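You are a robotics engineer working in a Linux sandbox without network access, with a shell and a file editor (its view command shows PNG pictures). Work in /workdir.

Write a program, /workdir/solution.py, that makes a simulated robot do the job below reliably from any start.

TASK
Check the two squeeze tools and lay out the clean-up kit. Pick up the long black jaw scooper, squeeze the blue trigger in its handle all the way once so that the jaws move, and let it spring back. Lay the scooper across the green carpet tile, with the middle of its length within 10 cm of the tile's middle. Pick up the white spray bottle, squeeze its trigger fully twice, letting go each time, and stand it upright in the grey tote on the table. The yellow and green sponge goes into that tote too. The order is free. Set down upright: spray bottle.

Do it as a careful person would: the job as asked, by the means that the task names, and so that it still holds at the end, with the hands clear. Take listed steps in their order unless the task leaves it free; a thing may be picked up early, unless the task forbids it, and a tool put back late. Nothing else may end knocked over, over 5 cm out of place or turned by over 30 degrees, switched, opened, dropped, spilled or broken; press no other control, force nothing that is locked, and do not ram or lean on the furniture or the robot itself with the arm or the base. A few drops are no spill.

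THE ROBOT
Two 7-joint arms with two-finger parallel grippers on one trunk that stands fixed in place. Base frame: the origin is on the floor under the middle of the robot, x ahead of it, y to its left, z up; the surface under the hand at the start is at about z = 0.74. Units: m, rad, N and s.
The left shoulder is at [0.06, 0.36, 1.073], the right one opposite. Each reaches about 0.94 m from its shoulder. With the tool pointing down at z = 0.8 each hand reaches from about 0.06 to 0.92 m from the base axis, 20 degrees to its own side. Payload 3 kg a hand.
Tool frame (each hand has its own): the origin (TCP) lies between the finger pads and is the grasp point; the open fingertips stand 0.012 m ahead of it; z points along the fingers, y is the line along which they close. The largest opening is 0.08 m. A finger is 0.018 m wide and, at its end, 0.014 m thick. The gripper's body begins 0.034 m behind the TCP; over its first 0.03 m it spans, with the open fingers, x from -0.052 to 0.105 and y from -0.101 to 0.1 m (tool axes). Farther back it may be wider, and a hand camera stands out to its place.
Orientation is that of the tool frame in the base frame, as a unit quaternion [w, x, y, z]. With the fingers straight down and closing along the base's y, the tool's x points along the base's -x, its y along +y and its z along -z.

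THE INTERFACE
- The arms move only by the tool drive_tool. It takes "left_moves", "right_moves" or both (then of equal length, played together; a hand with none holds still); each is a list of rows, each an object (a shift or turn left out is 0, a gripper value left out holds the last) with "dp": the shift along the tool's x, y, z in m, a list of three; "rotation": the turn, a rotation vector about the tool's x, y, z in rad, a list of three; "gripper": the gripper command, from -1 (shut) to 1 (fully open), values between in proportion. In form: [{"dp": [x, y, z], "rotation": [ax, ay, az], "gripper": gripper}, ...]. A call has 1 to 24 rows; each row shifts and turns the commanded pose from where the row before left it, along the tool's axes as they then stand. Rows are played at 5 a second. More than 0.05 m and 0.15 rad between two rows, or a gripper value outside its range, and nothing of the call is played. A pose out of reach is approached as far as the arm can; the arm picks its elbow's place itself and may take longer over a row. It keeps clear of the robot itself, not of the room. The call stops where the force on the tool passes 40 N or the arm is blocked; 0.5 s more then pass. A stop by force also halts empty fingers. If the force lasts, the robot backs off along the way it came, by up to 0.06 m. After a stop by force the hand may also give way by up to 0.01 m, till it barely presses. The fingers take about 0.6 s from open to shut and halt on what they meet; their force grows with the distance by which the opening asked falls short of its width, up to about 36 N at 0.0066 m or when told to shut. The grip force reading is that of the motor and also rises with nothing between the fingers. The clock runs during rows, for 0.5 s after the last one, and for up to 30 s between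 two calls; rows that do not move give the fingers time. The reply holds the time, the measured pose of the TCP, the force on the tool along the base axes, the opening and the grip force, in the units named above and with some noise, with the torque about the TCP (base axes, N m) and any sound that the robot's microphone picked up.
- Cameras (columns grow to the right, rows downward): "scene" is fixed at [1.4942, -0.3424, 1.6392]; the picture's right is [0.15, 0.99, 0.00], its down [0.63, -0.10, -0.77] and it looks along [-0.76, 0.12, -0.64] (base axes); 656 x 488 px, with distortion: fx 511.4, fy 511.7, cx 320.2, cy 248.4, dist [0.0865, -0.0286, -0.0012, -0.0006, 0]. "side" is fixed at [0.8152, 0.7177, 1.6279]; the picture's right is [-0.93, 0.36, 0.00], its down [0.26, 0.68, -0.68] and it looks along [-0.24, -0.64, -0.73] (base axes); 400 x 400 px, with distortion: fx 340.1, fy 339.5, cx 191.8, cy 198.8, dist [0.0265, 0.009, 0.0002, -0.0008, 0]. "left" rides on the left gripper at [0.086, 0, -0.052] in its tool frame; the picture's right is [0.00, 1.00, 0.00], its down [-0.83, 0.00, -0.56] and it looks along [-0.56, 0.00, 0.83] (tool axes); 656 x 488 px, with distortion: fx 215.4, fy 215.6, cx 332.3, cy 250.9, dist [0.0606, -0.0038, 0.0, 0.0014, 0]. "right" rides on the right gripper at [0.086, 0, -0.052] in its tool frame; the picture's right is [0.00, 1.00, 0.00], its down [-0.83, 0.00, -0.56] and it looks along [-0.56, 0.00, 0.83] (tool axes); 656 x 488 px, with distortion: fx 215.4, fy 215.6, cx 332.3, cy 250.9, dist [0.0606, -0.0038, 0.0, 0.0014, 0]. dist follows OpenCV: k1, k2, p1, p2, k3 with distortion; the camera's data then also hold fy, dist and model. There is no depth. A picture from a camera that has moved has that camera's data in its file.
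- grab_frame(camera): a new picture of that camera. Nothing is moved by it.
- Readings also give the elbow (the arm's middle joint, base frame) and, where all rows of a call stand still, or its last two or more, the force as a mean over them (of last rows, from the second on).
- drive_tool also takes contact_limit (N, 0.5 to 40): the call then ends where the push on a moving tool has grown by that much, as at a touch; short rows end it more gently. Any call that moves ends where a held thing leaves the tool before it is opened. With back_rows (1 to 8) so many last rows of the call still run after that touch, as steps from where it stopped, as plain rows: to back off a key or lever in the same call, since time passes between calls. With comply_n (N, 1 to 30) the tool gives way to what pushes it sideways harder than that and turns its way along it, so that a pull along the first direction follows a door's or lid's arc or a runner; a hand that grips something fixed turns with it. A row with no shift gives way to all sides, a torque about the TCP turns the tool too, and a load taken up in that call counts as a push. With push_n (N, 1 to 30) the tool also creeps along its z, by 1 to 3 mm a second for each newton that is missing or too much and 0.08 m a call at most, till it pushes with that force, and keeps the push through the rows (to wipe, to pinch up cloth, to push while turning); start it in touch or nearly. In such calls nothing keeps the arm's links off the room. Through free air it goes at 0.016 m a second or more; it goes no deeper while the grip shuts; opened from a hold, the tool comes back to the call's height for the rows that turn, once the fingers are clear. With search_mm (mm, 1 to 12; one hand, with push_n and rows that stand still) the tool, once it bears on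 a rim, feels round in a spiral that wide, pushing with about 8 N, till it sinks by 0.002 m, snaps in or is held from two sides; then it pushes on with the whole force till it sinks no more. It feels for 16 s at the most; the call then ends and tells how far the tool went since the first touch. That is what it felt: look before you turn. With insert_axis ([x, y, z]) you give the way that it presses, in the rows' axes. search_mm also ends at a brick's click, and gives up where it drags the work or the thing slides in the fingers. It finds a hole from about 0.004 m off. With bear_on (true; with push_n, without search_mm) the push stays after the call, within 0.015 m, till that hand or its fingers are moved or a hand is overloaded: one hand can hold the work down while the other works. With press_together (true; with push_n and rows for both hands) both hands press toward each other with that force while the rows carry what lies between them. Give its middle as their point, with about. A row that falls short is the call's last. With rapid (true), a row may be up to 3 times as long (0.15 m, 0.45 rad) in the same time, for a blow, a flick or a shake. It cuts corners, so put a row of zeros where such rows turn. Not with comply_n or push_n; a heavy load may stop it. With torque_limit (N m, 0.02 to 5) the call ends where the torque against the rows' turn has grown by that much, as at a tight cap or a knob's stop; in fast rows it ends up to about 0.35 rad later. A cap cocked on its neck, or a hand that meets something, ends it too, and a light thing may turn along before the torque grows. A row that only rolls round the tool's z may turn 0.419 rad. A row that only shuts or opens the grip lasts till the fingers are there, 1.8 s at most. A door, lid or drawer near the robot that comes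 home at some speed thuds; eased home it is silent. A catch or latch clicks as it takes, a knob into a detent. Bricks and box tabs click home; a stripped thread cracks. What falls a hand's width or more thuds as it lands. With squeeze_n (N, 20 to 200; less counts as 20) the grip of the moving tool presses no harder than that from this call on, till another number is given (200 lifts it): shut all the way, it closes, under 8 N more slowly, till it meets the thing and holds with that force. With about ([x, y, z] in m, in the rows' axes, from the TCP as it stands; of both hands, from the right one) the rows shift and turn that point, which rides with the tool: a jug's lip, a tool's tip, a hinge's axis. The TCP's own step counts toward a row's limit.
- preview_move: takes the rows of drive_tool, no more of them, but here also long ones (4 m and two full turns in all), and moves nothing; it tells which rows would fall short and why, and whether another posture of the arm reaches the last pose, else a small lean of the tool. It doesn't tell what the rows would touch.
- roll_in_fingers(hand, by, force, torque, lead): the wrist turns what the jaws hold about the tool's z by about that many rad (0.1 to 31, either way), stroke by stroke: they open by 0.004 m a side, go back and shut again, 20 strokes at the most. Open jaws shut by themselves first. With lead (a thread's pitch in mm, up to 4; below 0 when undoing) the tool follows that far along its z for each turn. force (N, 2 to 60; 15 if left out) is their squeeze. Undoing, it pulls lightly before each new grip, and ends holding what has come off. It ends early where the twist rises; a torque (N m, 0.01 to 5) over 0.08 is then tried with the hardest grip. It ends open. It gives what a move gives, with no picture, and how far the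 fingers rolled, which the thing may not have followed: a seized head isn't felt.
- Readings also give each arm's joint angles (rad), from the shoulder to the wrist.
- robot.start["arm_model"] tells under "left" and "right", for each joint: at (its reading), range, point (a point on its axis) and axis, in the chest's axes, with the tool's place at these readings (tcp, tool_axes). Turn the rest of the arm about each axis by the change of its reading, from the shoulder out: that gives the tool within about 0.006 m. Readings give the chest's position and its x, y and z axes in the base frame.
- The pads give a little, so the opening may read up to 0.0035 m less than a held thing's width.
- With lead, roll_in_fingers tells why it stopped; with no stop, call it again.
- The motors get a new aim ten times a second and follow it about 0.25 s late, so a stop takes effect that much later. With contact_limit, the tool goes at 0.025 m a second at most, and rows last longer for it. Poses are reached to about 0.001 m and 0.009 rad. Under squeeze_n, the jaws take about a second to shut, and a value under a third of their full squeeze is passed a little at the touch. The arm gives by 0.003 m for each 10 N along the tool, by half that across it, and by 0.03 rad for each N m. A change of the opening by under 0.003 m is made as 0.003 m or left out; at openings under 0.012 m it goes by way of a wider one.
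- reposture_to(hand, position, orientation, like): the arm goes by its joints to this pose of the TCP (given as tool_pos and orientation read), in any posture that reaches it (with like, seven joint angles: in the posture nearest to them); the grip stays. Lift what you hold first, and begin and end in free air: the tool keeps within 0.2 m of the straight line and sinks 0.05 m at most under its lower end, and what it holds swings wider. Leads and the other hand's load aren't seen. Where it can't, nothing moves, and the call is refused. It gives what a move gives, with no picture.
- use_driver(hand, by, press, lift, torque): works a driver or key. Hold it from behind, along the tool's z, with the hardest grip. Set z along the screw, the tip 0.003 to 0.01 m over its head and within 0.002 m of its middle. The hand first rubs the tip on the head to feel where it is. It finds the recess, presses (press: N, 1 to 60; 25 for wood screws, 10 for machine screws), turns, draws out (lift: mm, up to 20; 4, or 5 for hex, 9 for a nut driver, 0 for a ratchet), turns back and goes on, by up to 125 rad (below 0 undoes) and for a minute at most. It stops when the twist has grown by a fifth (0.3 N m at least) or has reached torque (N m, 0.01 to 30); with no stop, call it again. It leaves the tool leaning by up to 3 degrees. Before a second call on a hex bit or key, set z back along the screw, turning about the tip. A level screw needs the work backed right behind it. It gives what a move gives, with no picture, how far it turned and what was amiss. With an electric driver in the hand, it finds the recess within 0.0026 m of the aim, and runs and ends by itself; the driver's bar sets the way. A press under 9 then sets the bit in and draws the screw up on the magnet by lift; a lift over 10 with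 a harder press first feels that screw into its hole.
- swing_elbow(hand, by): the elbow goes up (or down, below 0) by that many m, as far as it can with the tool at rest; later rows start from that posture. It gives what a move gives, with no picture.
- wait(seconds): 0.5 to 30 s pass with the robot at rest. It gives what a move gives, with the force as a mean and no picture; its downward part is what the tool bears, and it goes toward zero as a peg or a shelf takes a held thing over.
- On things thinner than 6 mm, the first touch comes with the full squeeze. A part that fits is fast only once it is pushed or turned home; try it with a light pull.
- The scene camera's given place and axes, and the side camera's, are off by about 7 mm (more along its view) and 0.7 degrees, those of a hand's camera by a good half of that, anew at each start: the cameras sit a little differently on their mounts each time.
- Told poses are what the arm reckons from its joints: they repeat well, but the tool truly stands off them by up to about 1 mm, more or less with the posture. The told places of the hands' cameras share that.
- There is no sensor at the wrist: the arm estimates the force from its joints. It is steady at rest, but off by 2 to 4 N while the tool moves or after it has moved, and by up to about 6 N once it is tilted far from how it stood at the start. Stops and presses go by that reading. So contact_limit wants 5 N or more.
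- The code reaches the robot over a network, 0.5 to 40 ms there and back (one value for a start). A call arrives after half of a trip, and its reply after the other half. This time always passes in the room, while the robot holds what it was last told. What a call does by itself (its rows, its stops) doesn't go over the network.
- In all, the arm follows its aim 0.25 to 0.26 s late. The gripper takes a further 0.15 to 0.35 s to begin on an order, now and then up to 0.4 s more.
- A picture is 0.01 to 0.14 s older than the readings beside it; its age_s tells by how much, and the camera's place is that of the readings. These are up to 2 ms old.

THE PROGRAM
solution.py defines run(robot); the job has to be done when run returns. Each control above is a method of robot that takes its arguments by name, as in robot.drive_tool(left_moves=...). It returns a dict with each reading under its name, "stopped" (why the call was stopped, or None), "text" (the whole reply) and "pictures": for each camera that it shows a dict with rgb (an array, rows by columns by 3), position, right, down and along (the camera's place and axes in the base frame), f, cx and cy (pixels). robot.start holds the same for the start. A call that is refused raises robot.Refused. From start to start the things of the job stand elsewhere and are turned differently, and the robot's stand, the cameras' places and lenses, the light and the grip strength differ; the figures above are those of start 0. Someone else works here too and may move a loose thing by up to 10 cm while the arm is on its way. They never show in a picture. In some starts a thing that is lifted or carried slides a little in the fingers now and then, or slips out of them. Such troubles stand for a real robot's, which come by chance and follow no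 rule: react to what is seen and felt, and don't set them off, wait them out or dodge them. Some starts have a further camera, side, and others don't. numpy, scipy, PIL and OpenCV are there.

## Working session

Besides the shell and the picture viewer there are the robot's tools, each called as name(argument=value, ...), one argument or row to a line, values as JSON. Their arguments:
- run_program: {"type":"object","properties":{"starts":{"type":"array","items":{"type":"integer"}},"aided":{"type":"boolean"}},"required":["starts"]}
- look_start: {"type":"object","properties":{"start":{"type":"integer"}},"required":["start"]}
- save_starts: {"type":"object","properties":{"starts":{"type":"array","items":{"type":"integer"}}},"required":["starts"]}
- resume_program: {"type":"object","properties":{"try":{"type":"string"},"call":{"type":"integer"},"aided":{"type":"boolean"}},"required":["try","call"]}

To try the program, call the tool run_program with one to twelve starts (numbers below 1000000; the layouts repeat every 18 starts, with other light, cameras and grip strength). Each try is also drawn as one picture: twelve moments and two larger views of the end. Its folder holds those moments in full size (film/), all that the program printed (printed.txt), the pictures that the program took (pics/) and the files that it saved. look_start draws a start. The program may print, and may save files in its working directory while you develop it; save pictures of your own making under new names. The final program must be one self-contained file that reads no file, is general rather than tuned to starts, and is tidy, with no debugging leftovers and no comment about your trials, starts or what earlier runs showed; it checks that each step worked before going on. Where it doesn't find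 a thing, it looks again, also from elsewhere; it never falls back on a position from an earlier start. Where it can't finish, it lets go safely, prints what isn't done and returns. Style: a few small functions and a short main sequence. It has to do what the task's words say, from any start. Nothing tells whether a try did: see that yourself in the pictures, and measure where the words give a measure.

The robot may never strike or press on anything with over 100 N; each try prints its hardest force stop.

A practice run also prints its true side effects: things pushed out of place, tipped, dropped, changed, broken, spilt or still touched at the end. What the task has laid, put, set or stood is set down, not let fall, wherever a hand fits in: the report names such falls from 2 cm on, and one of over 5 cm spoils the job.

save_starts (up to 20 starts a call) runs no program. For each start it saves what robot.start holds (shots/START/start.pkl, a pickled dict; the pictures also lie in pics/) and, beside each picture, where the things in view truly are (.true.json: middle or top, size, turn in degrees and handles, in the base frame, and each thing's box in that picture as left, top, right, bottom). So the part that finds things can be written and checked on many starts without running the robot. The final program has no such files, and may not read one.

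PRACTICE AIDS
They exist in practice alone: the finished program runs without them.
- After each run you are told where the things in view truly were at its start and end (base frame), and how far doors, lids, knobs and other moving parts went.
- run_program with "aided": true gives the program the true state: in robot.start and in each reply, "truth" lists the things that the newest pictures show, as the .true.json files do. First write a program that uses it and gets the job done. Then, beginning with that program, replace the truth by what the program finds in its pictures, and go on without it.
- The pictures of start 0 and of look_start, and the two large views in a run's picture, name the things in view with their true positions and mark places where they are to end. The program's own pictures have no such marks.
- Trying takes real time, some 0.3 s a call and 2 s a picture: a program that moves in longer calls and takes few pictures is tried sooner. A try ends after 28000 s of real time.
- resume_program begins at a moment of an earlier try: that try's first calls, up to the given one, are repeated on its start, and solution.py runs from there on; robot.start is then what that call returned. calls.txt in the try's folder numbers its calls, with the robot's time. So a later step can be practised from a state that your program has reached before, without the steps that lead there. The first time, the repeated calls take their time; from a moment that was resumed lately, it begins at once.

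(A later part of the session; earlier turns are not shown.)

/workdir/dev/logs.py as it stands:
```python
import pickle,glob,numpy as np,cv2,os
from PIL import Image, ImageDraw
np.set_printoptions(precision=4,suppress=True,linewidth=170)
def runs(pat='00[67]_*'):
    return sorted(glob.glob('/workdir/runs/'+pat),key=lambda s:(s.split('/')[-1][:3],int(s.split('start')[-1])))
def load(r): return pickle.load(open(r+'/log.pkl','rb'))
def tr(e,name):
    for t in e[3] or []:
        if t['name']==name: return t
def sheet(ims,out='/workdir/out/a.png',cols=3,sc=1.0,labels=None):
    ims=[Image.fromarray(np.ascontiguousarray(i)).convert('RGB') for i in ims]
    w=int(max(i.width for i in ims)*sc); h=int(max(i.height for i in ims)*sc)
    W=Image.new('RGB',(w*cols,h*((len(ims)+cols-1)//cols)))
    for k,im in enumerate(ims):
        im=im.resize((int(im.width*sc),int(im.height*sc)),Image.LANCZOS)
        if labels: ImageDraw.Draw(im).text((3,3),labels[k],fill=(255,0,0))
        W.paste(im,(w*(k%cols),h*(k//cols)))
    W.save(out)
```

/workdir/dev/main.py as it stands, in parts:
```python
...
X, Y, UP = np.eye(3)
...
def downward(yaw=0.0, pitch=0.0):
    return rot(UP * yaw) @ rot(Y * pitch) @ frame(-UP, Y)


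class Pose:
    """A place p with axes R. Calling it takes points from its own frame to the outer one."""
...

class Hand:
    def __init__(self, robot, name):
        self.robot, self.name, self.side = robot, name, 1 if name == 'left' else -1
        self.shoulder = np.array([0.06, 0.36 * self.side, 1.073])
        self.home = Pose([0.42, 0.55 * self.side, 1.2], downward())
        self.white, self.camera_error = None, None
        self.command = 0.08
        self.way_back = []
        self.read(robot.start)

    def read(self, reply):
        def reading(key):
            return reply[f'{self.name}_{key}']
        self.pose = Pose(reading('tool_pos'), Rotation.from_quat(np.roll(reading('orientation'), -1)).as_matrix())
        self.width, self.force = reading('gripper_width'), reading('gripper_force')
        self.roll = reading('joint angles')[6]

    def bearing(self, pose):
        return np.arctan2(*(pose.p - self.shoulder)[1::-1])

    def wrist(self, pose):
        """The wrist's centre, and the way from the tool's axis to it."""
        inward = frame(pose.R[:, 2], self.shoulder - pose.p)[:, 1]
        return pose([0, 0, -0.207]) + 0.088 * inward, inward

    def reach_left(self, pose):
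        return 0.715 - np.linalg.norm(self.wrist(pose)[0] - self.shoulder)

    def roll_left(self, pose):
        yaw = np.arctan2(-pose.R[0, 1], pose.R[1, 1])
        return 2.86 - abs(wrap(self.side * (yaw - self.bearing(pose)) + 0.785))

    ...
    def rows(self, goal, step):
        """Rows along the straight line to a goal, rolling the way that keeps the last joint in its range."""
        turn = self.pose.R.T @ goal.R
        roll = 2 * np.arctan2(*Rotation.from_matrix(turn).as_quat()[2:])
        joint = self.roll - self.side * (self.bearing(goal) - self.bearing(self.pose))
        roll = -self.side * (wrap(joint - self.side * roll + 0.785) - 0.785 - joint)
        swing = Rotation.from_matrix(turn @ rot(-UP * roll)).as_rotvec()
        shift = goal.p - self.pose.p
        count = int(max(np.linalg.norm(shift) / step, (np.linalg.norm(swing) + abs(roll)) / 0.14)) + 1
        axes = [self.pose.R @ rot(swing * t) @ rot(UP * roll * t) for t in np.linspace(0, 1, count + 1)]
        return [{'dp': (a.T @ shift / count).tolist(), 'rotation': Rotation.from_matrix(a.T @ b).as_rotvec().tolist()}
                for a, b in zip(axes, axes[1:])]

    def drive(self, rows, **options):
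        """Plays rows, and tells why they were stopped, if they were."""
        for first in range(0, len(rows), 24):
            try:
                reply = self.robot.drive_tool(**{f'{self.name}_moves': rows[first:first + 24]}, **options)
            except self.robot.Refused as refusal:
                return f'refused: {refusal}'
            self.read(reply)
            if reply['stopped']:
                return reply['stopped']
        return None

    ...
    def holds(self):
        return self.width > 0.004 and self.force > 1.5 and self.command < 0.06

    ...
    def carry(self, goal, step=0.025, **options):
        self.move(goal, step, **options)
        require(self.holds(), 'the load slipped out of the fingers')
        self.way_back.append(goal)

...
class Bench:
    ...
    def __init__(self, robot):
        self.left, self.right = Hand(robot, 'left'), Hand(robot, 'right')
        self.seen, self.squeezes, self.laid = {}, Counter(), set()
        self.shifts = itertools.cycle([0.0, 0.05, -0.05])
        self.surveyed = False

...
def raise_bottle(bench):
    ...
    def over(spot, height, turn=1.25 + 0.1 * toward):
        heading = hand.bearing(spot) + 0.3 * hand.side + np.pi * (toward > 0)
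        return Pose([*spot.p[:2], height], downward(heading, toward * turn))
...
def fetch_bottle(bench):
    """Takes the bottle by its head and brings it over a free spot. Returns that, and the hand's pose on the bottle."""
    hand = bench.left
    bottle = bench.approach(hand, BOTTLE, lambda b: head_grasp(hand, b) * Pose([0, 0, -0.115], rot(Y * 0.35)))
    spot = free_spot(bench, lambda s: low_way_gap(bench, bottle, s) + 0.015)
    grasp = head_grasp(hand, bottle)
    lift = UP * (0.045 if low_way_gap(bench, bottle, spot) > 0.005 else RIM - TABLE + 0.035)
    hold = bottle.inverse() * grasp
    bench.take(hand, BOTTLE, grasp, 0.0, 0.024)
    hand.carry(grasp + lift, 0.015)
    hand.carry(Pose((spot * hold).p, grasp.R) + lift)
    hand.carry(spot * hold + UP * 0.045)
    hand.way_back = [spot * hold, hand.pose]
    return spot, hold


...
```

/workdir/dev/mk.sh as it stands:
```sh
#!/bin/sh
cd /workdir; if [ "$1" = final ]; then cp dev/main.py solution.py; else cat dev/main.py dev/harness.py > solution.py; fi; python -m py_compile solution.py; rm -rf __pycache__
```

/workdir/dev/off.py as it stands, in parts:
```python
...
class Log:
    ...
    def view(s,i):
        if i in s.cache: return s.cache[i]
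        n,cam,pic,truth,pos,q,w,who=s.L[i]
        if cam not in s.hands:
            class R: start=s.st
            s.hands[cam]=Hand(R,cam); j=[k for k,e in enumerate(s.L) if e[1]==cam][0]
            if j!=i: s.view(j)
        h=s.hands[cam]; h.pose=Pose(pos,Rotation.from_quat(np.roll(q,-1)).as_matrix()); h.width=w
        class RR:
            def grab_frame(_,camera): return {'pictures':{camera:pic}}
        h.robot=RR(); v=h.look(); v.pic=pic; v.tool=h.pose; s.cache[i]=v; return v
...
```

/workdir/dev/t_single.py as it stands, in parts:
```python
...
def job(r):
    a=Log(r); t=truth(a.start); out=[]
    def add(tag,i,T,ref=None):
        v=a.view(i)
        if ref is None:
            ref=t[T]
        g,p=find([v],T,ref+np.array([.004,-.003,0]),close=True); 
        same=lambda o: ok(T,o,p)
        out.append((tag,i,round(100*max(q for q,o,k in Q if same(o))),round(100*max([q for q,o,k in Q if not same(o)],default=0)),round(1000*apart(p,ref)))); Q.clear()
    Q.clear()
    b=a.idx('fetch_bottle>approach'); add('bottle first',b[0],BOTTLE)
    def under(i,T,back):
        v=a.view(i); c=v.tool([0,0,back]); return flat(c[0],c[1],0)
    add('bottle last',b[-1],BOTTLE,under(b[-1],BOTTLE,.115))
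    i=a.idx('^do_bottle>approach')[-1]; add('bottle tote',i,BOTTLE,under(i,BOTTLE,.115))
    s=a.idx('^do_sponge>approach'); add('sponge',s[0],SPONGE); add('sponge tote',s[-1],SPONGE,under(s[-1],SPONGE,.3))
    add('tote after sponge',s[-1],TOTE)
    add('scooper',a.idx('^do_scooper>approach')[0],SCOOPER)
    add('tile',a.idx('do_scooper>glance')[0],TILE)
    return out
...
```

```bash
cd /workdir; grep -E '#(9[1-3]|10[2-9]|110|17[2-5]|18[5-9]) ' runs/016_start7/log.txt | cut -c1-170 | sed 's/do_bottle>//'; grep -E '#(8[6-9]|99|10[0-3]) ' runs/016_start8/log.txt | cut -c1-170| sed 's/do_bottle>//'; grep -E '#(4[5-9]|5[0-9]) ' runs/016_start7/log.txt | cut -c1-170| sed 's/do_bottle>//'
```

```text
 168.7 #91 l raise_bottle>carry>carry>move [0.529 0.053 1.06 ] w0.0307 g21 F [ 0  0 -7] q [ 0.7 -0.1 -0.1  2.3 -0.1  0.6  1.7]  
 172.4 #92 l raise_bottle>carry>carry>move [ 0.419 -0.16   1.066] w0.0307 g21 F [ 0  1 -6] q [ 0.8  0.2  0.1  1.8 -0.   1.1  0.3]  
 177.4 #93 l raise_bottle>carry>carry>move [ 0.42 -0.16  1.06] w0.0307 g20 F [ 0 -1 -5] q [ 2.4  1.1 -1.5  2.1  2.3  0.3 -1.2]  
 193.6 #102 l raise_bottle>move [ 0.42  -0.161  0.917] w0.0795 g0 F [0 1 4] q [ 2.4  1.4 -1.3  2.1  2.8  0.3 -1.4]  
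 194.3 #103 l raise_bottle>move [ 0.42  -0.161  0.917] w0.0795 g0 F [0 1 4] q [ 2.4  1.4 -1.3  2.1  2.8  0.3 -1.4]  
 196.0 #104 l survey>withdraw>withdraw>grip [ 0.42  -0.161  0.917] w0.0795 g0 F [0 1 4] q [ 2.4  1.4 -1.3  2.1  2.8  0.3 -1.4]  
 196.8 #105 l survey>withdraw>withdraw [ 0.42  -0.161  0.917] w0.0795 g0 F [0 1 4] q [ 2.4  1.4 -1.3  2.1  2.8  0.3 -1.4]  
 198.3 #106 l survey>withdraw>withdraw [ 0.42  -0.161  1.089] w0.0795 g0 F [0 0 2] q [ 2.4  0.9 -1.5  2.1  2.3  0.2 -1.4]  
 200.0 #107 l survey>withdraw>withdraw>grip [ 0.42  -0.161  1.089] w0.0795 g0 F [1 0 2] q [ 2.4  0.9 -1.5  2.1  2.3  0.2 -1.4]  
 204.1 #108 l survey>withdraw>withdraw [0.416 0.55  1.202] w0.0795 g0 F [ 1  0 -1] q [ 1.9  0.6 -2.6  2.2  0.3  1.5 -0.8]  
 205.7 #109 r survey>look_from>travel>move [ 0.5   -0.35   1.211] w0.0800 g0 F [-2  0  0] q [ 0.   0.  -0.   1.7  0.   2.   0. ]  
 205.7 #110 pic 18 right survey>look_from>look
 330.4 #172 l raise_bottle>carry>carry>move [0.235 0.032 1.061] w0.0299 g21 F [ 0  0 -8] q [ 2.8  1.4 -2.1  2.5  1.1  1.8  0.4]  
 335.9 #173 l raise_bottle>carry>carry>move [ 0.383 -0.123  1.062] w0.0299 g21 F [ 0  0 -8] q [ 2.3  0.6 -1.5  1.9  0.6  1.2 -2.4]  
 337.7 #174 l raise_bottle>carry>carry>move [ 0.42  -0.16   1.063] w0.0299 g21 F [-1  0 -9] q [ 2.   0.5 -1.2  1.7  0.5  1.2 -3.2]  
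 342.1 #175 l raise_bottle>carry>carry>move [ 0.421 -0.161  1.06 ] w0.0293 g21 F [ 1  0 -5] q [ 1.3  0.1 -0.3  2.2 -2.5  0.6 -0.4]  
 360.5 #185 l raise_bottle>move [ 0.357 -0.111  0.922] w0.0800 g0 F [ 1 -1  3] q [ 1.4  0.2 -0.3  2.5 -2.6  0.9 -0.2]  
 362.2 #186 l ottle>raise_bottle>survey>withdraw>withdraw>grip [ 0.357 -0.111  0.922] w0.0800 g0 F [ 0 -1  3] q [ 1.4  0.2 -0.3  2.5 -2.6  0.9 -0.2]  
 363.5 #187 l raise_bottle>survey>withdraw>withdraw [ 0.303 -0.068  0.938] w0.0800 g0 F [ 1 -1  4] q [ 1.4  0.  -0.2  2.7 -2.5  1.  -0.2]  
 364.8 #188 l raise_bottle>survey>withdraw>withdraw [ 0.303 -0.069  1.09 ] w0.0800 g0 F [ 2 -2  3] q [ 1.4 -0.4 -0.3  2.7 -2.3  0.7 -0.7]  
 366.6 #189 l ottle>raise_bottle>survey>withdraw>withdraw>grip [ 0.303 -0.068  1.09 ] w0.0800 g0 F [ 1 -1  3] q [ 1.4 -0.4 -0.3  2.7 -2.3  0.7 -0.7]  
 163.6 #86 l raise_bottle>carry>carry>move [ 0.341 -0.355  1.06 ] w0.0302 g41 F [ 0  0 -9] q [-1.6 -0.9  2.4  0.8  0.6  1.5  1.2]  
 168.9 #87 l raise_bottle>carry>carry>move [ 0.406 -0.161  1.061] w0.0302 g41 F [ 0  0 -7] q [-1.5 -0.3  2.4  1.8  0.2  1.1 -2.2]  
 170.4 #88 l raise_bottle>carry>carry>move [ 0.42  -0.121  1.062] w0.0302 g41 F [ 0  0 -9] q [-1.5 -0.2  2.4  1.9  0.1  1.1 -2.9]  
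 173.4 #89 l raise_bottle>carry>carry>move [ 0.42 -0.12  1.06] w0.0302 g41 F [  0   3 -13] q [-1.4  0.   2.3  2.3 -2.5  0.6 -0.5]  
 191.8 #99 l raise_bottle>move [ 0.355 -0.074  0.917] w0.0800 g0 F [-1  2 -6] q [-1.3 -0.2  2.4  2.6 -2.6  1.  -0.1]  
 193.5 #100 l ottle>raise_bottle>survey>withdraw>withdraw>grip [ 0.355 -0.074  0.916] w0.0800 g0 F [ 0  2 -6] q [-1.3 -0.2  2.4  2.6 -2.6  1.  -0.1]  
 194.8 #101 l raise_bottle>survey>withdraw>withdraw [ 0.3   -0.033  0.932] w0.0800 g0 F [-2  2 -6] q [-1.2  0.   2.4  2.8 -2.5  1.1 -0.2]  
 196.1 #102 l raise_bottle>survey>withdraw>withdraw [ 0.3   -0.034  1.09 ] w0.0800 g0 F [ 0  2 -4] q [-1.4  0.6  2.5  2.8 -2.3  0.9 -0.9]  
 197.8 #103 l ottle>raise_bottle>survey>withdraw>withdraw>grip [ 0.299 -0.034  1.09 ] w0.0800 g0 F [ 0  2 -4] q [-1.4  0.6  2.5  2.8 -2.3  0.9 -0.9]  
  86.5 #45 r check_bottle>squeeze>grip [ 0.432 -0.16   0.998] w0.0534 g20 F [2 1 0] q [ 1.6 -0.4 -1.6  2.7  1.4  1.2 -2.6]  click
  88.3 #46 r check_bottle>squeeze>grip [ 0.432 -0.16   0.998] w0.0534 g21 F [2 1 0] q [ 1.6 -0.4 -1.6  2.7  1.4  1.2 -2.6]  
  90.4 #47 r check_bottle>squeeze>grip [ 0.432 -0.16   0.998] w0.0800 g0 F [2 0 0] q [ 1.6 -0.4 -1.6  2.7  1.4  1.2 -2.6]  
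  91.3 #48 r check_bottle>squeeze>move [ 0.437 -0.159  0.999] w0.0800 g0 F [ 2  0 -1] q [ 1.6 -0.4 -1.7  2.7  1.4  1.2 -2.6]  
  93.2 #49 r check_bottle>inspect_bottle>move [ 0.436 -0.279  0.999] w0.0800 g0 F [ 1 -1 -1] q [ 1.4 -0.4 -1.8  2.6  1.1  1.4 -2.6]  
  93.2 #50 pic 9 right check_bottle>inspect_bottle>look
  95.2 #51 r check_bottle>move [ 0.435 -0.381  1.079] w0.0800 g0 F [ 0 -1  0] q [ 0.5 -0.6 -0.8  2.5  0.4  1.2 -2. ]  
  96.0 #52 r check_bottle>travel>move [ 0.435 -0.38   1.089] w0.0800 g0 F [ 0 -2  0] q [ 0.4 -0.6 -0.8  2.5  0.4  1.2 -1.9]  
  97.2 #53 r check_bottle>travel>move [ 0.432 -0.42   1.117] w0.0800 g0 F [0 0 1] q [ 0.3 -0.6 -0.6  2.4  0.3  1.3 -1.5] !! the held thing left the tool; the co
  99.7 #54 r survey>withdraw>withdraw>grip [ 0.432 -0.421  1.116] w0.0800 g0 F [0 0 1] q [ 0.3 -0.6 -0.6  2.4  0.3  1.3 -1.5]  
 102.8 #55 r survey>withdraw>withdraw [ 0.419 -0.551  1.2  ] w0.0800 g0 F [ 0 -1  1] q [-0.1 -0.5 -0.3  2.2 -0.1  1.4 -0.4]  
 103.5 #56 l survey>withdraw>withdraw [ 0.419 -0.16   1.039] w0.0000 g17 F [0 0 0] q [ 0.8  0.3  0.1  1.8 -0.1  1.1  1. ]  
 105.9 #57 l survey>withdraw>withdraw [ 0.42  -0.16   0.994] w0.0000 g17 F [1 0 0] q [ 0.8  0.3  0.1  1.8 -0.1  1.   1. ]  
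 106.6 #58 l survey>withdraw>withdraw [ 0.42  -0.16   0.994] w0.0000 g16 F [1 0 0] q [ 0.8  0.3  0.1  1.8 -0.1  1.   1. ]  
 108.7 #59 l survey>withdraw>withdraw>grip [ 0.421 -0.16   0.994] w0.0299 g0 F [0 0 0] q [ 0.8  0.3  0.1  1.8 -0.   1.   1. ]  
```

```bash
cd /workdir/dev && python - <<'E'
s=open('main.py').read()
a=s.index('class Hand:'); b=s.index('    def bearing')
s=s[:a]+'''class Hand:
    """One arm. Both hands share the readings, so that each knows of a slip while the other one moves."""

    def __init__(self, robot, name, readings):
        self.robot, self.name, self.readings = robot, name, readings
        self.side = 1 if name == 'left' else -1
        self.shoulder = np.array([0.06, 0.36 * self.side, 1.073])
        self.home = Pose([0.42, 0.55 * self.side, 1.2], downward())
        self.white, self.camera_error = None, None
        self.command = 0.08
        self.way_back = []

    def reading(self, key):
        return self.readings[f'{self.name}_{key}']

    @property
    def pose(self):
        return Pose(self.reading('tool_pos'), Rotation.from_quat(np.roll(self.reading('orientation'), -1)).as_matrix())

    @property
    def width(self):
        return self.reading('gripper_width')

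'''+s[b:]
s=s.replace("joint = self.roll - self.side","joint = self.reading('joint angles')[6] - self.side")
s=s.replace("            self.read(reply)\n","            self.readings.update(reply)\n")
s=s.replace("self.width > 0.004 and self.force > 1.5 and","self.width > 0.004 and self.reading('gripper_force') > 1.5 and")
s=s.replace("""        self.left, self.right = Hand(robot, 'left'), Hand(robot, 'right')
""","""        readings = dict(robot.start)
        self.left, self.right = Hand(robot, 'left', readings), Hand(robot, 'right', readings)
""")
s=s.replace("hand.bearing(spot) + 0.3 * hand.side + np.pi","hand.bearing(spot) + 0.4 * toward * hand.side + np.pi")
s=s.replace("lift = UP * (0.045 if","lift = UP * (0.06 if").replace("hand.carry(spot * hold + UP * 0.045)","hand.carry(spot * hold + UP * 0.06)")
open('main.py','w').write(s)
s=open('off.py').read()
s=s.replace("""            class R: start=s.st
            s.hands[cam]=Hand(R,cam);""","""            s.hands[cam]=Hand(None,cam,{});""")
s=s.replace("h.pose=Pose(pos,Rotation.from_quat(np.roll(q,-1)).as_matrix()); h.width=w","h.readings.update({cam+'_tool_pos':pos,cam+'_orientation':q,cam+'_gripper_width':w})")
open('off.py','w').write(s)
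E
grep -n "\.roll\b\|\.force\b\|\.read(" main.py; ./mk.sh
```

```text
353:        return Pose(self.reading('tool_pos'), Rotation.from_quat(np.roll(self.reading('orientation'), -1)).as_matrix())
```

run_program(
  starts=[7,11,12,19,22,23,24,25,27,28,30,31],
)

```text
start 7: the program ran to its end; ended at 361 s after 189 calls; force stops 0; side effects: none; picture: runs/017_start7/film.png
truly, at the start (base frame, m): sponge middle [0.33, 0.143, 0.756]; grey tote middle [0.83, 0.178, 0.83], turned -3.0 degrees; jaw scooper middle [0.585, -0.393, 0.782], turned 2.0 degrees; scooper trigger middle [0.586, -0.414, 0.784], slid to -0.0 (shut 0.0, open 0.034); carpet tile middle [0.42, -0.4, 0.742], turned -90.0 degrees; spray bottle middle [0.373, -0.006, 0.875], turned 72.0 degrees; spray bottle trigger middle [0.362, -0.041, 0.965], turned to -0.0 degrees (shut 0.0, open 20.0); rack box top [0.83, 0.178, 0.744], turned -3.0 degrees
truly, at the end (base frame, m): sponge middle [0.818, 0.168, 0.76]; grey tote middle [0.83, 0.178, 0.83], turned -3.0 degrees; jaw scooper middle [0.421, -0.355, 0.782], turned 0.0 degrees; scooper trigger middle [0.422, -0.376, 0.784], slid to -0.0 (shut 0.0, open 0.034); carpet tile middle [0.42, -0.4, 0.742], turned -90.0 degrees; spray bottle middle [0.714, 0.137, 0.879], turned -93.0 degrees; spray bottle trigger middle [0.716, 0.173, 0.969], turned to -0.0 degrees (shut 0.0, open 20.0); rack box top [0.83, 0.178, 0.744], turned -3.0 degrees; bottle cap middle [0.528, 0.73, 0.955], turned -82.0 degrees; front scooper jaw middle [0.421, -0.702, 0.864], turned to -0.0 degrees (shut 0.0, open 42.0); drink bottle middle [0.528, 0.73, 0.85], turned -82.0 degrees; crumpled paper towel middle [0.358, 0.674, 0.787], its own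 corners [[0.304, 0.733, 0.741], [0.334, 0.608, 0.74], [0.451, 0.64, 0.766], [0.407, 0.743, 0.759]], 29% lying open
truly, parts that move: scooper trigger slides from 0 (shut) to 34 (open) mm: -0 at the start, -0 to 34 on the way, -0 at the end; spray bottle trigger turns from 0 (shut) to 20 (open) degrees: -0 at the start, -0 to 20 on the way, -0 at the end; front scooper jaw turns from 0 (shut) to 42 (open) degrees: -0 at the start, -0 to 42 on the way, -0 at the end; motor switch turns from -25 (shut) to 25 (open) degrees: -25 at the start, -25 to -25 on the way, -25 at the end; back scooper jaw turns from 0 (shut) to 42 (open) degrees: -0 at the start, -0 to 42 on the way, -0 at the end
Trouble: the left hand fell short of its goal
Done: the sponge lies in the tote
Done: the spray bottle has been squeezed twice and stands in the tote
Done: the scooper has been squeezed once and lies across the tile

start 11: the program ran to its end; ended at 348 s after 175 calls; force stops 0; side effects: none; picture: runs/017_start11/film.png
truly, at the start (base frame, m): sponge middle [0.5, 0.236, 0.756]; grey tote middle [0.818, 0.139, 0.83], turned 178.0 degrees; jaw scooper middle [0.685, -0.443, 0.782], turned 2.0 degrees; scooper trigger middle [0.686, -0.464, 0.784], slid to -0.0 (shut 0.0, open 0.034); carpet tile middle [0.441, -0.32, 0.742], turned -87.0 degrees; spray bottle middle [0.382, -0.018, 0.875], turned 46.0 degrees; spray bottle trigger middle [0.357, -0.044, 0.965], turned to -0.0 degrees (shut 0.0, open 20.0); rack box top [0.818, 0.139, 0.744], turned 178.0 degrees
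truly, at the end (base frame, m): sponge middle [0.81, 0.129, 0.76]; grey tote middle [0.818, 0.139, 0.83], turned 178.0 degrees; jaw scooper middle [0.499, -0.341, 0.782], turned 0.0 degrees; scooper trigger middle [0.5, -0.362, 0.784], slid to -0.0 (shut 0.0, open 0.034); carpet tile middle [0.506, -0.378, 0.742], turned -88.0 degrees; spray bottle middle [0.707, 0.09, 0.879], turned 89.0 degrees; spray bottle trigger middle [0.706, 0.054, 0.969], turned to -0.0 degrees (shut 0.0, open 20.0); rack box top [0.818, 0.139, 0.744], turned 178.0 degrees; bottle cap middle [0.628, 0.68, 0.955], turned -82.0 degrees; front scooper jaw middle [0.498, -0.689, 0.864], turned to -0.0 degrees (shut 0.0, open 42.0); crumpled paper towel middle [0.458, 0.623, 0.787], its own corners [[0.404, 0.683, 0.741], [0.434, 0.558, 0.74], [0.551, 0.59, 0.766], [0.507, 0.693, 0.759]], 29% lying open; drink bottle middle [0.628, 0.68, 0.85], turned -82.0 degrees
truly, parts that move: scooper trigger slides from 0 (shut) to 34 (open) mm: -0 at the start, -0 to 34 on the way, -0 at the end; spray bottle trigger turns from 0 (shut) to 20 (open) degrees: -0 at the start, -0 to 20 on the way, -0 at the end; front scooper jaw turns from 0 (shut) to 42 (open) degrees: -0 at the start, -0 to 42 on the way, -0 at the end; back scooper jaw turns from 0 (shut) to 42 (open) degrees: -0 at the start, -0 to 42 on the way, -0 at the end
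Done: the sponge lies in the tote
Done: the spray bottle has been squeezed twice and stands in the tote
Done: the scooper has been squeezed once and lies across the tile

start 12: the program ran to its end; ended at 256 s after 139 calls; force stops 0; side effects: none; picture: runs/017_start12/film.png
truly, at the start (base frame, m): sponge middle [0.512, 0.462, 0.756]; grey tote middle [0.703, 0.151, 0.83], turned 176.0 degrees; jaw scooper middle [0.685, -0.393, 0.782], turned 2.0 degrees; scooper trigger middle [0.686, -0.414, 0.784], slid to -0.0 (shut 0.0, open 0.034); carpet tile middle [0.52, -0.4, 0.742], turned -90.0 degrees; spray bottle middle [0.46, -0.107, 0.875], turned 125.0 degrees; spray bottle trigger middle [0.481, -0.137, 0.965], turned to -0.0 degrees (shut 0.0, open 20.0); rack box top [0.703, 0.151, 0.744], turned 176.0 degrees
truly, at the end (base frame, m): sponge middle [0.71, 0.107, 0.76]; grey tote middle [0.703, 0.151, 0.83], turned 176.0 degrees; jaw scooper middle [0.524, -0.362, 0.782], turned 0.0 degrees; scooper trigger middle [0.524, -0.383, 0.784], slid to -0.0 (shut 0.0, open 0.034); carpet tile middle [0.52, -0.4, 0.742], turned -90.0 degrees; spray bottle middle [0.645, 0.22, 0.879], turned 176.0 degrees; spray bottle trigger middle [0.682, 0.217, 0.969], turned to -0.0 degrees (shut 0.0, open 20.0); rack box top [0.703, 0.151, 0.744], turned 176.0 degrees; bottle cap middle [0.628, 0.73, 0.955], turned -82.0 degrees; front scooper jaw middle [0.524, -0.71, 0.864], turned to -0.0 degrees (shut 0.0, open 42.0); crumpled paper towel middle [0.458, 0.674, 0.787], its own corners [[0.404, 0.733, 0.741], [0.434, 0.608, 0.74], [0.551, 0.64, 0.766], [0.507, 0.743, 0.759]], 29% lying open
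truly, parts that move: scooper trigger slides from 0 (shut) to 34 (open) mm: -0 at the start, -0 to 34 on the way, -0 at the end; spray bottle trigger turns from 0 (shut) to 20 (open) degrees: -0 at the start, -0 to 20 on the way, -0 at the end; kitchen scale tare button slides from 0 (shut) to 2 (open) mm: -0 at the start, -0 to -0 on the way, -0 at the end; front scooper jaw turns from 0 (shut) to 42 (open) degrees: -0 at the start, -0 to 42 on the way, -0 at the end; back scooper jaw turns from 0 (shut) to 42 (open) degrees: -0 at the start, -0 to 42 on the way, -0 at the end
Done: the sponge lies in the tote
Done: the spray bottle has been squeezed twice and stands in the tote
Done: the scooper has been squeezed once and lies across the tile

start 19: the program ran to its end; ended at 261 s after 138 calls; force stops 0; side effects: none; picture: runs/017_start19/film.png
truly, at the start (base frame, m): sponge middle [0.329, 0.117, 0.756]; grey tote middle [0.749, 0.112, 0.83], turned 168.0 degrees; jaw scooper middle [0.585, -0.393, 0.782], turned 2.0 degrees; scooper trigger middle [0.586, -0.414, 0.784], slid to -0.0 (shut 0.0, open 0.034); carpet tile middle [0.42, -0.4, 0.742], turned -90.0 degrees; spray bottle middle [0.464, -0.033, 0.875], turned -97.0 degrees; spray bottle trigger middle [0.469, 0.004, 0.965], turned to -0.0 degrees (shut 0.0, open 20.0); rack box top [0.749, 0.112, 0.744], turned 168.0 degrees
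truly, at the end (base frame, m): sponge middle [0.751, 0.068, 0.76]; grey tote middle [0.749, 0.112, 0.83], turned 168.0 degrees; jaw scooper middle [0.414, -0.363, 0.782], turned 0.0 degrees; scooper trigger middle [0.414, -0.384, 0.784], slid to -0.0 (shut 0.0, open 0.034); carpet tile middle [0.42, -0.4, 0.742], turned -90.0 degrees; spray bottle middle [0.698, 0.19, 0.879], turned 168.0 degrees; spray bottle trigger middle [0.734, 0.182, 0.969], turned to -0.0 degrees (shut 0.0, open 20.0); rack box top [0.749, 0.112, 0.744], turned 168.0 degrees; bottle cap middle [0.528, 0.73, 0.955], turned -82.0 degrees; front scooper jaw middle [0.415, -0.71, 0.864], turned to -0.0 degrees (shut 0.0, open 42.0); drink bottle middle [0.528, 0.73, 0.85], turned -82.0 degrees; crumpled paper towel middle [0.358, 0.674, 0.787], its own corners [[0.304, 0.733, 0.741], [0.334, 0.608, 0.74], [0.451, 0.64, 0.766], [0.407, 0.743, 0.759]], 29% lying open
truly, parts that move: scooper trigger slides from 0 (shut) to 34 (open) mm: -0 at the start, -0 to 34 on the way, -0 at the end; spray bottle trigger turns from 0 (shut) to 20 (open) degrees: -0 at the start, -0 to 20 on the way, -0 at the end; front scooper jaw turns from 0 (shut) to 42 (open) degrees: -0 at the start, -0 to 42 on the way, -0 at the end; kitchen scale tare button slides from 0 (shut) to 2 (open) mm: -0 at the start, -0 to -0 on the way, -0 at the end; back scooper jaw turns from 0 (shut) to 42 (open) degrees: -0 at the start, -0 to 42 on the way, -0 at the end
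Done: the sponge lies in the tote
Done: the spray bottle has been squeezed twice and stands in the tote
Done: the scooper has been squeezed once and lies across the tile

start 22: the program ran to its end; ended at 266 s after 137 calls; force stops 0; side effects: none; picture: runs/017_start22/film.png
truly, at the start (base frame, m): sponge middle [0.401, 0.174, 0.756]; grey tote middle [0.75, 0.047, 0.83], turned 174.0 degrees; jaw scooper middle [0.635, -0.443, 0.782], turned 2.0 degrees; scooper trigger middle [0.636, -0.464, 0.784], slid to -0.0 (shut 0.0, open 0.034); carpet tile middle [0.47, -0.45, 0.742], turned -90.0 degrees; spray bottle middle [0.456, -0.051, 0.875], turned 140.0 degrees; spray bottle trigger middle [0.484, -0.074, 0.965], turned to -0.0 degrees (shut 0.0, open 20.0); rack box top [0.75, 0.047, 0.744], turned 174.0 degrees
truly, at the end (base frame, m): sponge middle [0.761, 0.028, 0.76]; grey tote middle [0.75, 0.047, 0.83], turned 174.0 degrees; jaw scooper middle [0.471, -0.415, 0.782], turned 0.0 degrees; scooper trigger middle [0.472, -0.435, 0.784], slid to -0.0 (shut 0.0, open 0.034); carpet tile middle [0.47, -0.45, 0.742], turned -90.0 degrees; spray bottle middle [0.66, 0.009, 0.879], turned 84.0 degrees; spray bottle trigger middle [0.656, -0.028, 0.969], turned to -0.0 degrees (shut 0.0, open 20.0); rack box top [0.75, 0.047, 0.744], turned 174.0 degrees; bottle cap middle [0.578, 0.68, 0.955], turned -82.0 degrees; front scooper jaw middle [0.471, -0.762, 0.864], turned to -0.0 degrees (shut 0.0, open 42.0); crumpled paper towel middle [0.408, 0.624, 0.787], its own corners [[0.354, 0.683, 0.741], [0.384, 0.558, 0.74], [0.501, 0.59, 0.766], [0.457, 0.693, 0.759]], 29% lying open; drink bottle middle [0.578, 0.68, 0.85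], turned -82.0 degrees
truly, parts that move: scooper trigger slides from 0 (shut) to 34 (open) mm: -0 at the start, -0 to 34 on the way, -0 at the end; spray bottle trigger turns from 0 (shut) to 20 (open) degrees: -0 at the start, -0 to 20 on the way, -0 at the end; front scooper jaw turns from 0 (shut) to 42 (open) degrees: -0 at the start, -0 to 42 on the way, -0 at the end; back scooper jaw turns from 0 (shut) to 42 (open) degrees: -0 at the start, -0 to 42 on the way, -0 at the end
Done: the sponge lies in the tote
Done: the spray bottle has been squeezed twice and stands in the tote
Done: the scooper has been squeezed once and lies across the tile

start 23: the program ran to its end; ended at 262 s after 137 calls; force stops 0; side effects: none; picture: runs/017_start23/film.png
truly, at the start (base frame, m): sponge middle [0.359, 0.425, 0.756]; grey tote middle [0.608, 0.123, 0.83], turned -2.0 degrees; jaw scooper middle [0.635, -0.393, 0.782], turned 2.0 degrees; scooper trigger middle [0.636, -0.414, 0.784], slid to -0.0 (shut 0.0, open 0.034); carpet tile middle [0.47, -0.4, 0.742], turned -90.0 degrees; spray bottle middle [0.322, 0.145, 0.875], turned 106.0 degrees; spray bottle trigger middle [0.332, 0.109, 0.965], turned to -0.0 degrees (shut 0.0, open 20.0); rack box top [0.608, 0.123, 0.744], turned -2.0 degrees
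truly, at the end (base frame, m): sponge middle [0.628, 0.113, 0.76]; grey tote middle [0.608, 0.123, 0.83], turned -2.0 degrees; jaw scooper middle [0.468, -0.368, 0.782], turned 0.0 degrees; scooper trigger middle [0.469, -0.389, 0.784], slid to -0.0 (shut 0.0, open 0.034); carpet tile middle [0.47, -0.4, 0.742], turned -90.0 degrees; spray bottle middle [0.518, 0.077, 0.879], turned 87.0 degrees; spray bottle trigger middle [0.516, 0.04, 0.969], turned to -0.0 degrees (shut 0.0, open 20.0); rack box top [0.608, 0.123, 0.744], turned -2.0 degrees; bottle cap middle [0.578, 0.73, 0.955], turned -82.0 degrees; front scooper jaw middle [0.469, -0.716, 0.864], turned to -0.0 degrees (shut 0.0, open 42.0); crumpled paper towel middle [0.408, 0.674, 0.787], its own corners [[0.354, 0.733, 0.741], [0.384, 0.608, 0.74], [0.501, 0.64, 0.766], [0.457, 0.743, 0.759]], 29% lying open; drink bottle middle [0.578, 0.73, 0.85], turned -82.0 degrees
truly, parts that move: scooper trigger slides from 0 (shut) to 34 (open) mm: -0 at the start, -0 to 34 on the way, -0 at the end; spray bottle trigger turns from 0 (shut) to 20 (open) degrees: -0 at the start, -0 to 20 on the way, -0 at the end; front scooper jaw turns from 0 (shut) to 42 (open) degrees: -0 at the start, -0 to 42 on the way, -0 at the end; kitchen scale tare button slides from 0 (shut) to 2 (open) mm: -0 at the start, -0 to -0 on the way, -0 at the end; back scooper jaw turns from 0 (shut) to 42 (open) degrees: -0 at the start, -0 to 42 on the way, -0 at the end
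Done: the sponge lies in the tote
Done: the spray bottle has been squeezed twice and stands in the tote
Done: the scooper has been squeezed once and lies across the tile

start 24: the program ran to its end; ended at 292 s after 151 calls; force stops 0; side effects: none; picture: runs/017_start24/film.png
truly, at the start (base frame, m): sponge middle [0.42, 0.297, 0.756]; grey tote middle [0.741, 0.186, 0.83], turned 2.0 degrees; jaw scooper middle [0.685, -0.343, 0.782], turned 2.0 degrees; scooper trigger middle [0.686, -0.364, 0.784], slid to -0.0 (shut 0.0, open 0.034); carpet tile middle [0.52, -0.35, 0.742], turned -90.0 degrees; spray bottle middle [0.48, 0.087, 0.875], turned -31.0 degrees; spray bottle trigger middle [0.448, 0.106, 0.965], turned to -0.0 degrees (shut 0.0, open 20.0); rack box top [0.741, 0.186, 0.744], turned 2.0 degrees
truly, at the end (base frame, m): sponge middle [0.762, 0.179, 0.76]; grey tote middle [0.741, 0.186, 0.83], turned 2.0 degrees; jaw scooper middle [0.516, -0.321, 0.782], turned 0.0 degrees; scooper trigger middle [0.517, -0.342, 0.784], slid to -0.0 (shut 0.0, open 0.034); carpet tile middle [0.52, -0.35, 0.742], turned -90.0 degrees; spray bottle middle [0.655, 0.14, 0.879], turned -88.0 degrees; spray bottle trigger middle [0.654, 0.176, 0.969], turned to -0.0 degrees (shut 0.0, open 20.0); rack box top [0.741, 0.186, 0.744], turned 2.0 degrees; front scooper jaw middle [0.517, -0.669, 0.864], turned to -0.0 degrees (shut 0.0, open 42.0); bottle cap middle [0.628, 0.78, 0.955], turned -82.0 degrees; crumpled paper towel middle [0.458, 0.724, 0.787], its own corners [[0.404, 0.783, 0.741], [0.434, 0.658, 0.74], [0.551, 0.69, 0.766], [0.507, 0.793, 0.759]], 29% lying open
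truly, parts that move: scooper trigger slides from 0 (shut) to 34 (open) mm: -0 at the start, -0 to 34 on the way, -0 at the end; spray bottle trigger turns from 0 (shut) to 20 (open) degrees: -0 at the start, -0 to 20 on the way, -0 at the end; front scooper jaw turns from 0 (shut) to 42 (open) degrees: -0 at the start, -0 to 42 on the way, -0 at the end; kitchen scale tare button slides from 0 (shut) to 2 (open) mm: -0 at the start, -0 to -0 on the way, -0 at the end; back scooper jaw turns from 0 (shut) to 42 (open) degrees: -0 at the start, -0 to 42 on the way, -0 at the end
Done: the sponge lies in the tote
Done: the spray bottle has been squeezed twice and stands in the tote
Done: the scooper has been squeezed once and lies across the tile

start 25: the program ran to its end; ended at 297 s after 150 calls; force stops 0; side effects: none; picture: runs/017_start25/film.png
truly, at the start (base frame, m): sponge middle [0.33, 0.143, 0.756]; grey tote middle [0.83, 0.178, 0.83], turned -3.0 degrees; jaw scooper middle [0.585, -0.393, 0.782], turned 2.0 degrees; scooper trigger middle [0.586, -0.414, 0.784], slid to -0.0 (shut 0.0, open 0.034); carpet tile middle [0.42, -0.4, 0.742], turned -90.0 degrees; spray bottle middle [0.373, -0.006, 0.875], turned 72.0 degrees; spray bottle trigger middle [0.362, -0.041, 0.965], turned to -0.0 degrees (shut 0.0, open 20.0); rack box top [0.83, 0.178, 0.744], turned -3.0 degrees
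truly, at the end (base frame, m): sponge middle [0.828, 0.179, 0.76]; grey tote middle [0.83, 0.178, 0.83], turned -3.0 degrees; jaw scooper middle [0.415, -0.364, 0.782], turned 0.0 degrees; scooper trigger middle [0.415, -0.384, 0.784], slid to -0.0 (shut 0.0, open 0.034); carpet tile middle [0.42, -0.4, 0.742], turned -90.0 degrees; spray bottle middle [0.721, 0.147, 0.879], turned -93.0 degrees; spray bottle trigger middle [0.722, 0.183, 0.969], turned to -0.0 degrees (shut 0.0, open 20.0); rack box top [0.83, 0.178, 0.744], turned -3.0 degrees; bottle cap middle [0.528, 0.73, 0.955], turned -82.0 degrees; front scooper jaw middle [0.417, -0.711, 0.864], turned to -0.0 degrees (shut 0.0, open 42.0); drink bottle middle [0.528, 0.73, 0.85], turned -82.0 degrees; crumpled paper towel middle [0.358, 0.674, 0.787], its own corners [[0.304, 0.733, 0.741], [0.334, 0.608, 0.74], [0.451, 0.64, 0.766], [0.407, 0.743, 0.759]], 29% lying open
truly, parts that move: scooper trigger slides from 0 (shut) to 34 (open) mm: -0 at the start, -0 to 34 on the way, -0 at the end; spray bottle trigger turns from 0 (shut) to 20 (open) degrees: -0 at the start, -0 to 20 on the way, -0 at the end; front scooper jaw turns from 0 (shut) to 42 (open) degrees: -0 at the start, -0 to 42 on the way, -0 at the end; kitchen scale tare button slides from 0 (shut) to 2 (open) mm: -0 at the start, -0 to -0 on the way, -0 at the end; motor switch turns from -25 (shut) to 25 (open) degrees: -25 at the start, -25 to -25 on the way, -25 at the end; back scooper jaw turns from 0 (shut) to 42 (open) degrees: -0 at the start, -0 to 42 on the way, -0 at the end
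Done: the sponge lies in the tote
Done: the spray bottle has been squeezed twice and stands in the tote
Done: the scooper has been squeezed once and lies across the tile

start 27: the program ran to its end; ended at 265 s after 140 calls; force stops 0; side effects: none; picture: runs/017_start27/film.png
truly, at the start (base frame, m): sponge middle [0.424, 0.308, 0.756]; grey tote middle [0.717, 0.088, 0.83], turned 21.0 degrees; jaw scooper middle [0.635, -0.443, 0.782], turned 2.0 degrees; scooper trigger middle [0.636, -0.464, 0.784], slid to -0.0 (shut 0.0, open 0.034); carpet tile middle [0.47, -0.45, 0.742], turned -90.0 degrees; spray bottle middle [0.404, -0.149, 0.875], turned -43.0 degrees; spray bottle trigger middle [0.377, -0.124, 0.965], turned to -0.0 degrees (shut 0.0, open 20.0); rack box top [0.717, 0.088, 0.744], turned 21.0 degrees
truly, at the end (base frame, m): sponge middle [0.739, 0.086, 0.76]; grey tote middle [0.717, 0.088, 0.83], turned 21.0 degrees; jaw scooper middle [0.467, -0.41, 0.782], turned 0.0 degrees; scooper trigger middle [0.467, -0.43, 0.784], slid to -0.0 (shut 0.0, open 0.034); carpet tile middle [0.47, -0.45, 0.742], turned -90.0 degrees; spray bottle middle [0.648, 0.016, 0.879], turned -69.0 degrees; spray bottle trigger middle [0.635, 0.051, 0.969], turned to -0.0 degrees (shut 0.0, open 20.0); rack box top [0.717, 0.088, 0.744], turned 21.0 degrees; bottle cap middle [0.578, 0.68, 0.955], turned -82.0 degrees; front scooper jaw middle [0.466, -0.757, 0.864], turned to -0.0 degrees (shut 0.0, open 42.0); crumpled paper towel middle [0.408, 0.624, 0.787], its own corners [[0.354, 0.683, 0.741], [0.384, 0.558, 0.74], [0.501, 0.59, 0.766], [0.457, 0.693, 0.759]], 29% lying open; drink bottle middle [0.578, 0.68, 0.85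], turned -82.0 degrees
truly, parts that move: scooper trigger slides from 0 (shut) to 34 (open) mm: -0 at the start, -0 to 34 on the way, -0 at the end; spray bottle trigger turns from 0 (shut) to 20 (open) degrees: -0 at the start, -0 to 20 on the way, -0 at the end; kitchen scale tare button slides from 0 (shut) to 2 (open) mm: -0 at the start, -0 to -0 on the way, -0 at the end; front scooper jaw turns from 0 (shut) to 42 (open) degrees: -0 at the start, -0 to 42 on the way, -0 at the end; back scooper jaw turns from 0 (shut) to 42 (open) degrees: -0 at the start, -0 to 42 on the way, -0 at the end
Done: the sponge lies in the tote
Done: the spray bottle has been squeezed twice and stands in the tote
Done: the scooper has been squeezed once and lies across the tile

start 28: the program ran to its end; ended at 373 s after 193 calls; force stops 0; side effects: none; picture: runs/017_start28/film.png
truly, at the start (base frame, m): sponge middle [0.462, 0.34, 0.756]; grey tote middle [0.755, 0.123, 0.83], turned -18.0 degrees; jaw scooper middle [0.635, -0.393, 0.782], turned 2.0 degrees; scooper trigger middle [0.636, -0.414, 0.784], slid to -0.0 (shut 0.0, open 0.034); carpet tile middle [0.47, -0.4, 0.742], turned -90.0 degrees; spray bottle middle [0.443, 0.111, 0.875], turned 21.0 degrees; spray bottle trigger middle [0.408, 0.098, 0.965], turned to -0.0 degrees (shut 0.0, open 20.0); rack box top [0.755, 0.123, 0.744], turned -18.0 degrees
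truly, at the end (base frame, m): sponge middle [0.755, 0.087, 0.76]; grey tote middle [0.755, 0.123, 0.83], turned -18.0 degrees; jaw scooper middle [0.469, -0.357, 0.782], turned 0.0 degrees; scooper trigger middle [0.469, -0.378, 0.784], slid to -0.0 (shut 0.0, open 0.034); carpet tile middle [0.47, -0.4, 0.742], turned -90.0 degrees; spray bottle middle [0.653, 0.1, 0.879], turned -108.0 degrees; spray bottle trigger middle [0.664, 0.135, 0.969], turned to -0.0 degrees (shut 0.0, open 20.0); rack box top [0.755, 0.123, 0.744], turned -18.0 degrees; bottle cap middle [0.578, 0.73, 0.955], turned -82.0 degrees; front scooper jaw middle [0.469, -0.705, 0.864], turned to -0.0 degrees (shut 0.0, open 42.0); crumpled paper towel middle [0.408, 0.674, 0.787], its own corners [[0.354, 0.733, 0.741], [0.384, 0.608, 0.74], [0.501, 0.64, 0.766], [0.457, 0.743, 0.759]], 29% lying open; drink bottle middle [0.578, 0.73, 0.85], turned -82.0 degrees
truly, parts that move: scooper trigger slides from 0 (shut) to 34 (open) mm: -0 at the start, -0 to 34 on the way, -0 at the end; spray bottle trigger turns from 0 (shut) to 20 (open) degrees: -0 at the start, -0 to 20 on the way, -0 at the end; front scooper jaw turns from 0 (shut) to 42 (open) degrees: -0 at the start, -0 to 42 on the way, -0 at the end; kitchen scale tare button slides from 0 (shut) to 2 (open) mm: -0 at the start, -0 to -0 on the way, -0 at the end; back scooper jaw turns from 0 (shut) to 42 (open) degrees: -0 at the start, -0 to 42 on the way, -0 at the end
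Trouble: the left hand fell short of its goal
Trouble: the left hand fell short of its goal
Done: the sponge lies in the tote
Done: the spray bottle has been squeezed twice and stands in the tote
Done: the scooper has been squeezed once and lies across the tile

start 30: the program ran to its end; ended at 835 s after 464 calls; force stops 0; side effects: spray tipped; picture: runs/017_start30/film.png
truly, at the start (base frame, m): sponge middle [0.512, 0.462, 0.756]; grey tote middle [0.703, 0.151, 0.83], turned 176.0 degrees; jaw scooper middle [0.685, -0.393, 0.782], turned 2.0 degrees; scooper trigger middle [0.686, -0.414, 0.784], slid to -0.0 (shut 0.0, open 0.034); carpet tile middle [0.52, -0.4, 0.742], turned -90.0 degrees; spray bottle middle [0.46, -0.107, 0.875], turned 125.0 degrees; spray bottle trigger middle [0.481, -0.137, 0.965], turned to -0.0 degrees (shut 0.0, open 20.0); rack box top [0.703, 0.151, 0.744], turned 176.0 degrees
truly, at the end (base frame, m): sponge middle [0.712, 0.105, 0.76]; grey tote middle [0.707, 0.149, 0.83], turned 177.0 degrees; jaw scooper middle [0.526, -0.361, 0.811], turned 0.0 degrees; scooper trigger middle [0.526, -0.382, 0.812], slid to -0.0 (shut 0.0, open 0.034); carpet tile middle [0.52, -0.4, 0.742], turned -90.0 degrees; spray bottle middle [0.45, 0.017, 0.767], turned -171.0 degrees; spray bottle trigger middle [0.472, 0.112, 0.765], turned to -0.0 degrees (shut 0.0, open 20.0); rack box top [0.707, 0.149, 0.744], turned 177.0 degrees; bottle cap middle [0.628, 0.73, 0.955], turned -82.0 degrees; front scooper jaw middle [0.524, -0.714, 0.864], turned to -0.0 degrees (shut 0.0, open 42.0); crumpled paper towel middle [0.458, 0.674, 0.787], its own corners [[0.404, 0.733, 0.741], [0.434, 0.608, 0.74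], [0.551, 0.64, 0.766], [0.507, 0.743, 0.759]], 29% lying open
truly, parts that move: scooper trigger slides from 0 (shut) to 34 (open) mm: -0 at the start, -0 to 34 on the way, -0 at the end; spray bottle trigger turns from 0 (shut) to 20 (open) degrees: -0 at the start, -0 to -0 on the way, -0 at the end; kitchen scale tare button slides from 0 (shut) to 2 (open) mm: -0 at the start, -0 to -0 on the way, -0 at the end; front scooper jaw turns from 0 (shut) to 42 (open) degrees: -0 at the start, -0 to 42 on the way, -0 at the end; back scooper jaw turns from 0 (shut) to 42 (open) degrees: -0 at the start, -0 to 42 on the way, -0 at the end
Trouble: stopped in row 2 (left hand): the held thing left the tool; the commanded pose is now the measured one
Trouble: stopped in row 3 (left hand): the force on the tool changed by as much as was asked; the commanded pose now lies on the row's line, as far along as the tool got
Trouble: stopped in row 3 (left hand): the force on the tool changed by as much as was asked; the commanded pose now lies on the row's line, as far along as the tool got
Trouble: stopped in row 3 (left hand): the force on the tool changed by as much as was asked; the commanded pose now lies on the row's line, as far along as the tool got
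Trouble: stopped in row 3 (left hand): the force on the tool changed by as much as was asked; the commanded pose now lies on the row's line, as far along as the tool got
Trouble: stopped in row 3 (left hand): the force on the tool changed by as much as was asked; the commanded pose now lies on the row's line, as far along as the tool got
Trouble: stopped in row 3 (left hand): the force on the tool changed by as much as was asked; the commanded pose now lies on the row's line, as far along as the tool got
Trouble: stopped in row 3 (left hand): the force on the tool changed by as much as was asked; the commanded pose now lies on the row's line, as far along as the tool got
Trouble: stopped in row 3 (left hand): the force on the tool changed by as much as was asked; the commanded pose now lies on the row's line, as far along as the tool got
Trouble: stopped in row 3 (left hand): the force on the tool changed by as much as was asked; the commanded pose now lies on the row's line, as far along as the tool got
Trouble: stopped in row 3 (left hand): the force on the tool changed by as much as was asked; the commanded pose now lies on the row's line, as far along as the tool got
Trouble: stopped in row 3 (left hand): the force on the tool changed by as much as was asked; the commanded pose now lies on the row's line, as far along as the tool got
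Done: the sponge lies in the tote
NOT DONE: the spray bottle has been squeezed twice and stands in the tote
Done: the scooper has been squeezed once and lies across the tile

start 31: the program ran to its end; ended at 350 s after 180 calls; force stops 0; side effects: none; picture: runs/017_start31/film.png
truly, at the start (base frame, m): sponge middle [0.521, 0.371, 0.756]; grey tote middle [0.666, 0.126, 0.83], turned -176.0 degrees; jaw scooper middle [0.585, -0.393, 0.782], turned 2.0 degrees; scooper trigger middle [0.586, -0.414, 0.784], slid to -0.0 (shut 0.0, open 0.034); carpet tile middle [0.42, -0.4, 0.742], turned -90.0 degrees; spray bottle middle [0.298, 0.093, 0.875], turned 129.0 degrees; spray bottle trigger middle [0.32, 0.064, 0.965], turned to -0.0 degrees (shut 0.0, open 20.0); rack box top [0.666, 0.126, 0.744], turned -176.0 degrees
truly, at the end (base frame, m): sponge middle [0.688, 0.108, 0.76]; grey tote middle [0.666, 0.126, 0.83], turned -176.0 degrees; jaw scooper middle [0.413, -0.37, 0.782], turned 0.0 degrees; scooper trigger middle [0.414, -0.39, 0.784], slid to -0.0 (shut 0.0, open 0.034); carpet tile middle [0.42, -0.4, 0.742], turned -90.0 degrees; spray bottle middle [0.584, 0.067, 0.879], turned 93.0 degrees; spray bottle trigger middle [0.586, 0.03, 0.969], turned to -0.0 degrees (shut 0.0, open 20.0); rack box top [0.666, 0.126, 0.744], turned -176.0 degrees; bottle cap middle [0.528, 0.73, 0.955], turned -82.0 degrees; front scooper jaw middle [0.413, -0.717, 0.864], turned to -0.0 degrees (shut 0.0, open 42.0); drink bottle middle [0.528, 0.73, 0.85], turned -82.0 degrees; crumpled paper towel middle [0.358, 0.674, 0.787], its own corners [[0.304, 0.733, 0.741], [0.334, 0.608, 0.74], [0.451, 0.64, 0.766], [0.407,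 0.743, 0.759]], 29% lying open
truly, parts that move: scooper trigger slides from 0 (shut) to 34 (open) mm: -0 at the start, -0 to 34 on the way, -0 at the end; spray bottle trigger turns from 0 (shut) to 20 (open) degrees: -0 at the start, -0 to 20 on the way, -0 at the end; front scooper jaw turns from 0 (shut) to 42 (open) degrees: -0 at the start, -0 to 42 on the way, -0 at the end; kitchen scale tare button slides from 0 (shut) to 2 (open) mm: -0 at the start, -0 to -0 on the way, -0 at the end; back scooper jaw turns from 0 (shut) to 42 (open) degrees: -0 at the start, -0 to 42 on the way, -0 at the end
Trouble: the sponge is not to be seen
Trouble: stopped in row 5 (left hand): the held thing left the tool; the commanded pose is now the measured one
Done: the sponge lies in the tote
Done: the spray bottle has been squeezed twice and stands in the tote
Done: the scooper has been squeezed once and lies across the tile
```

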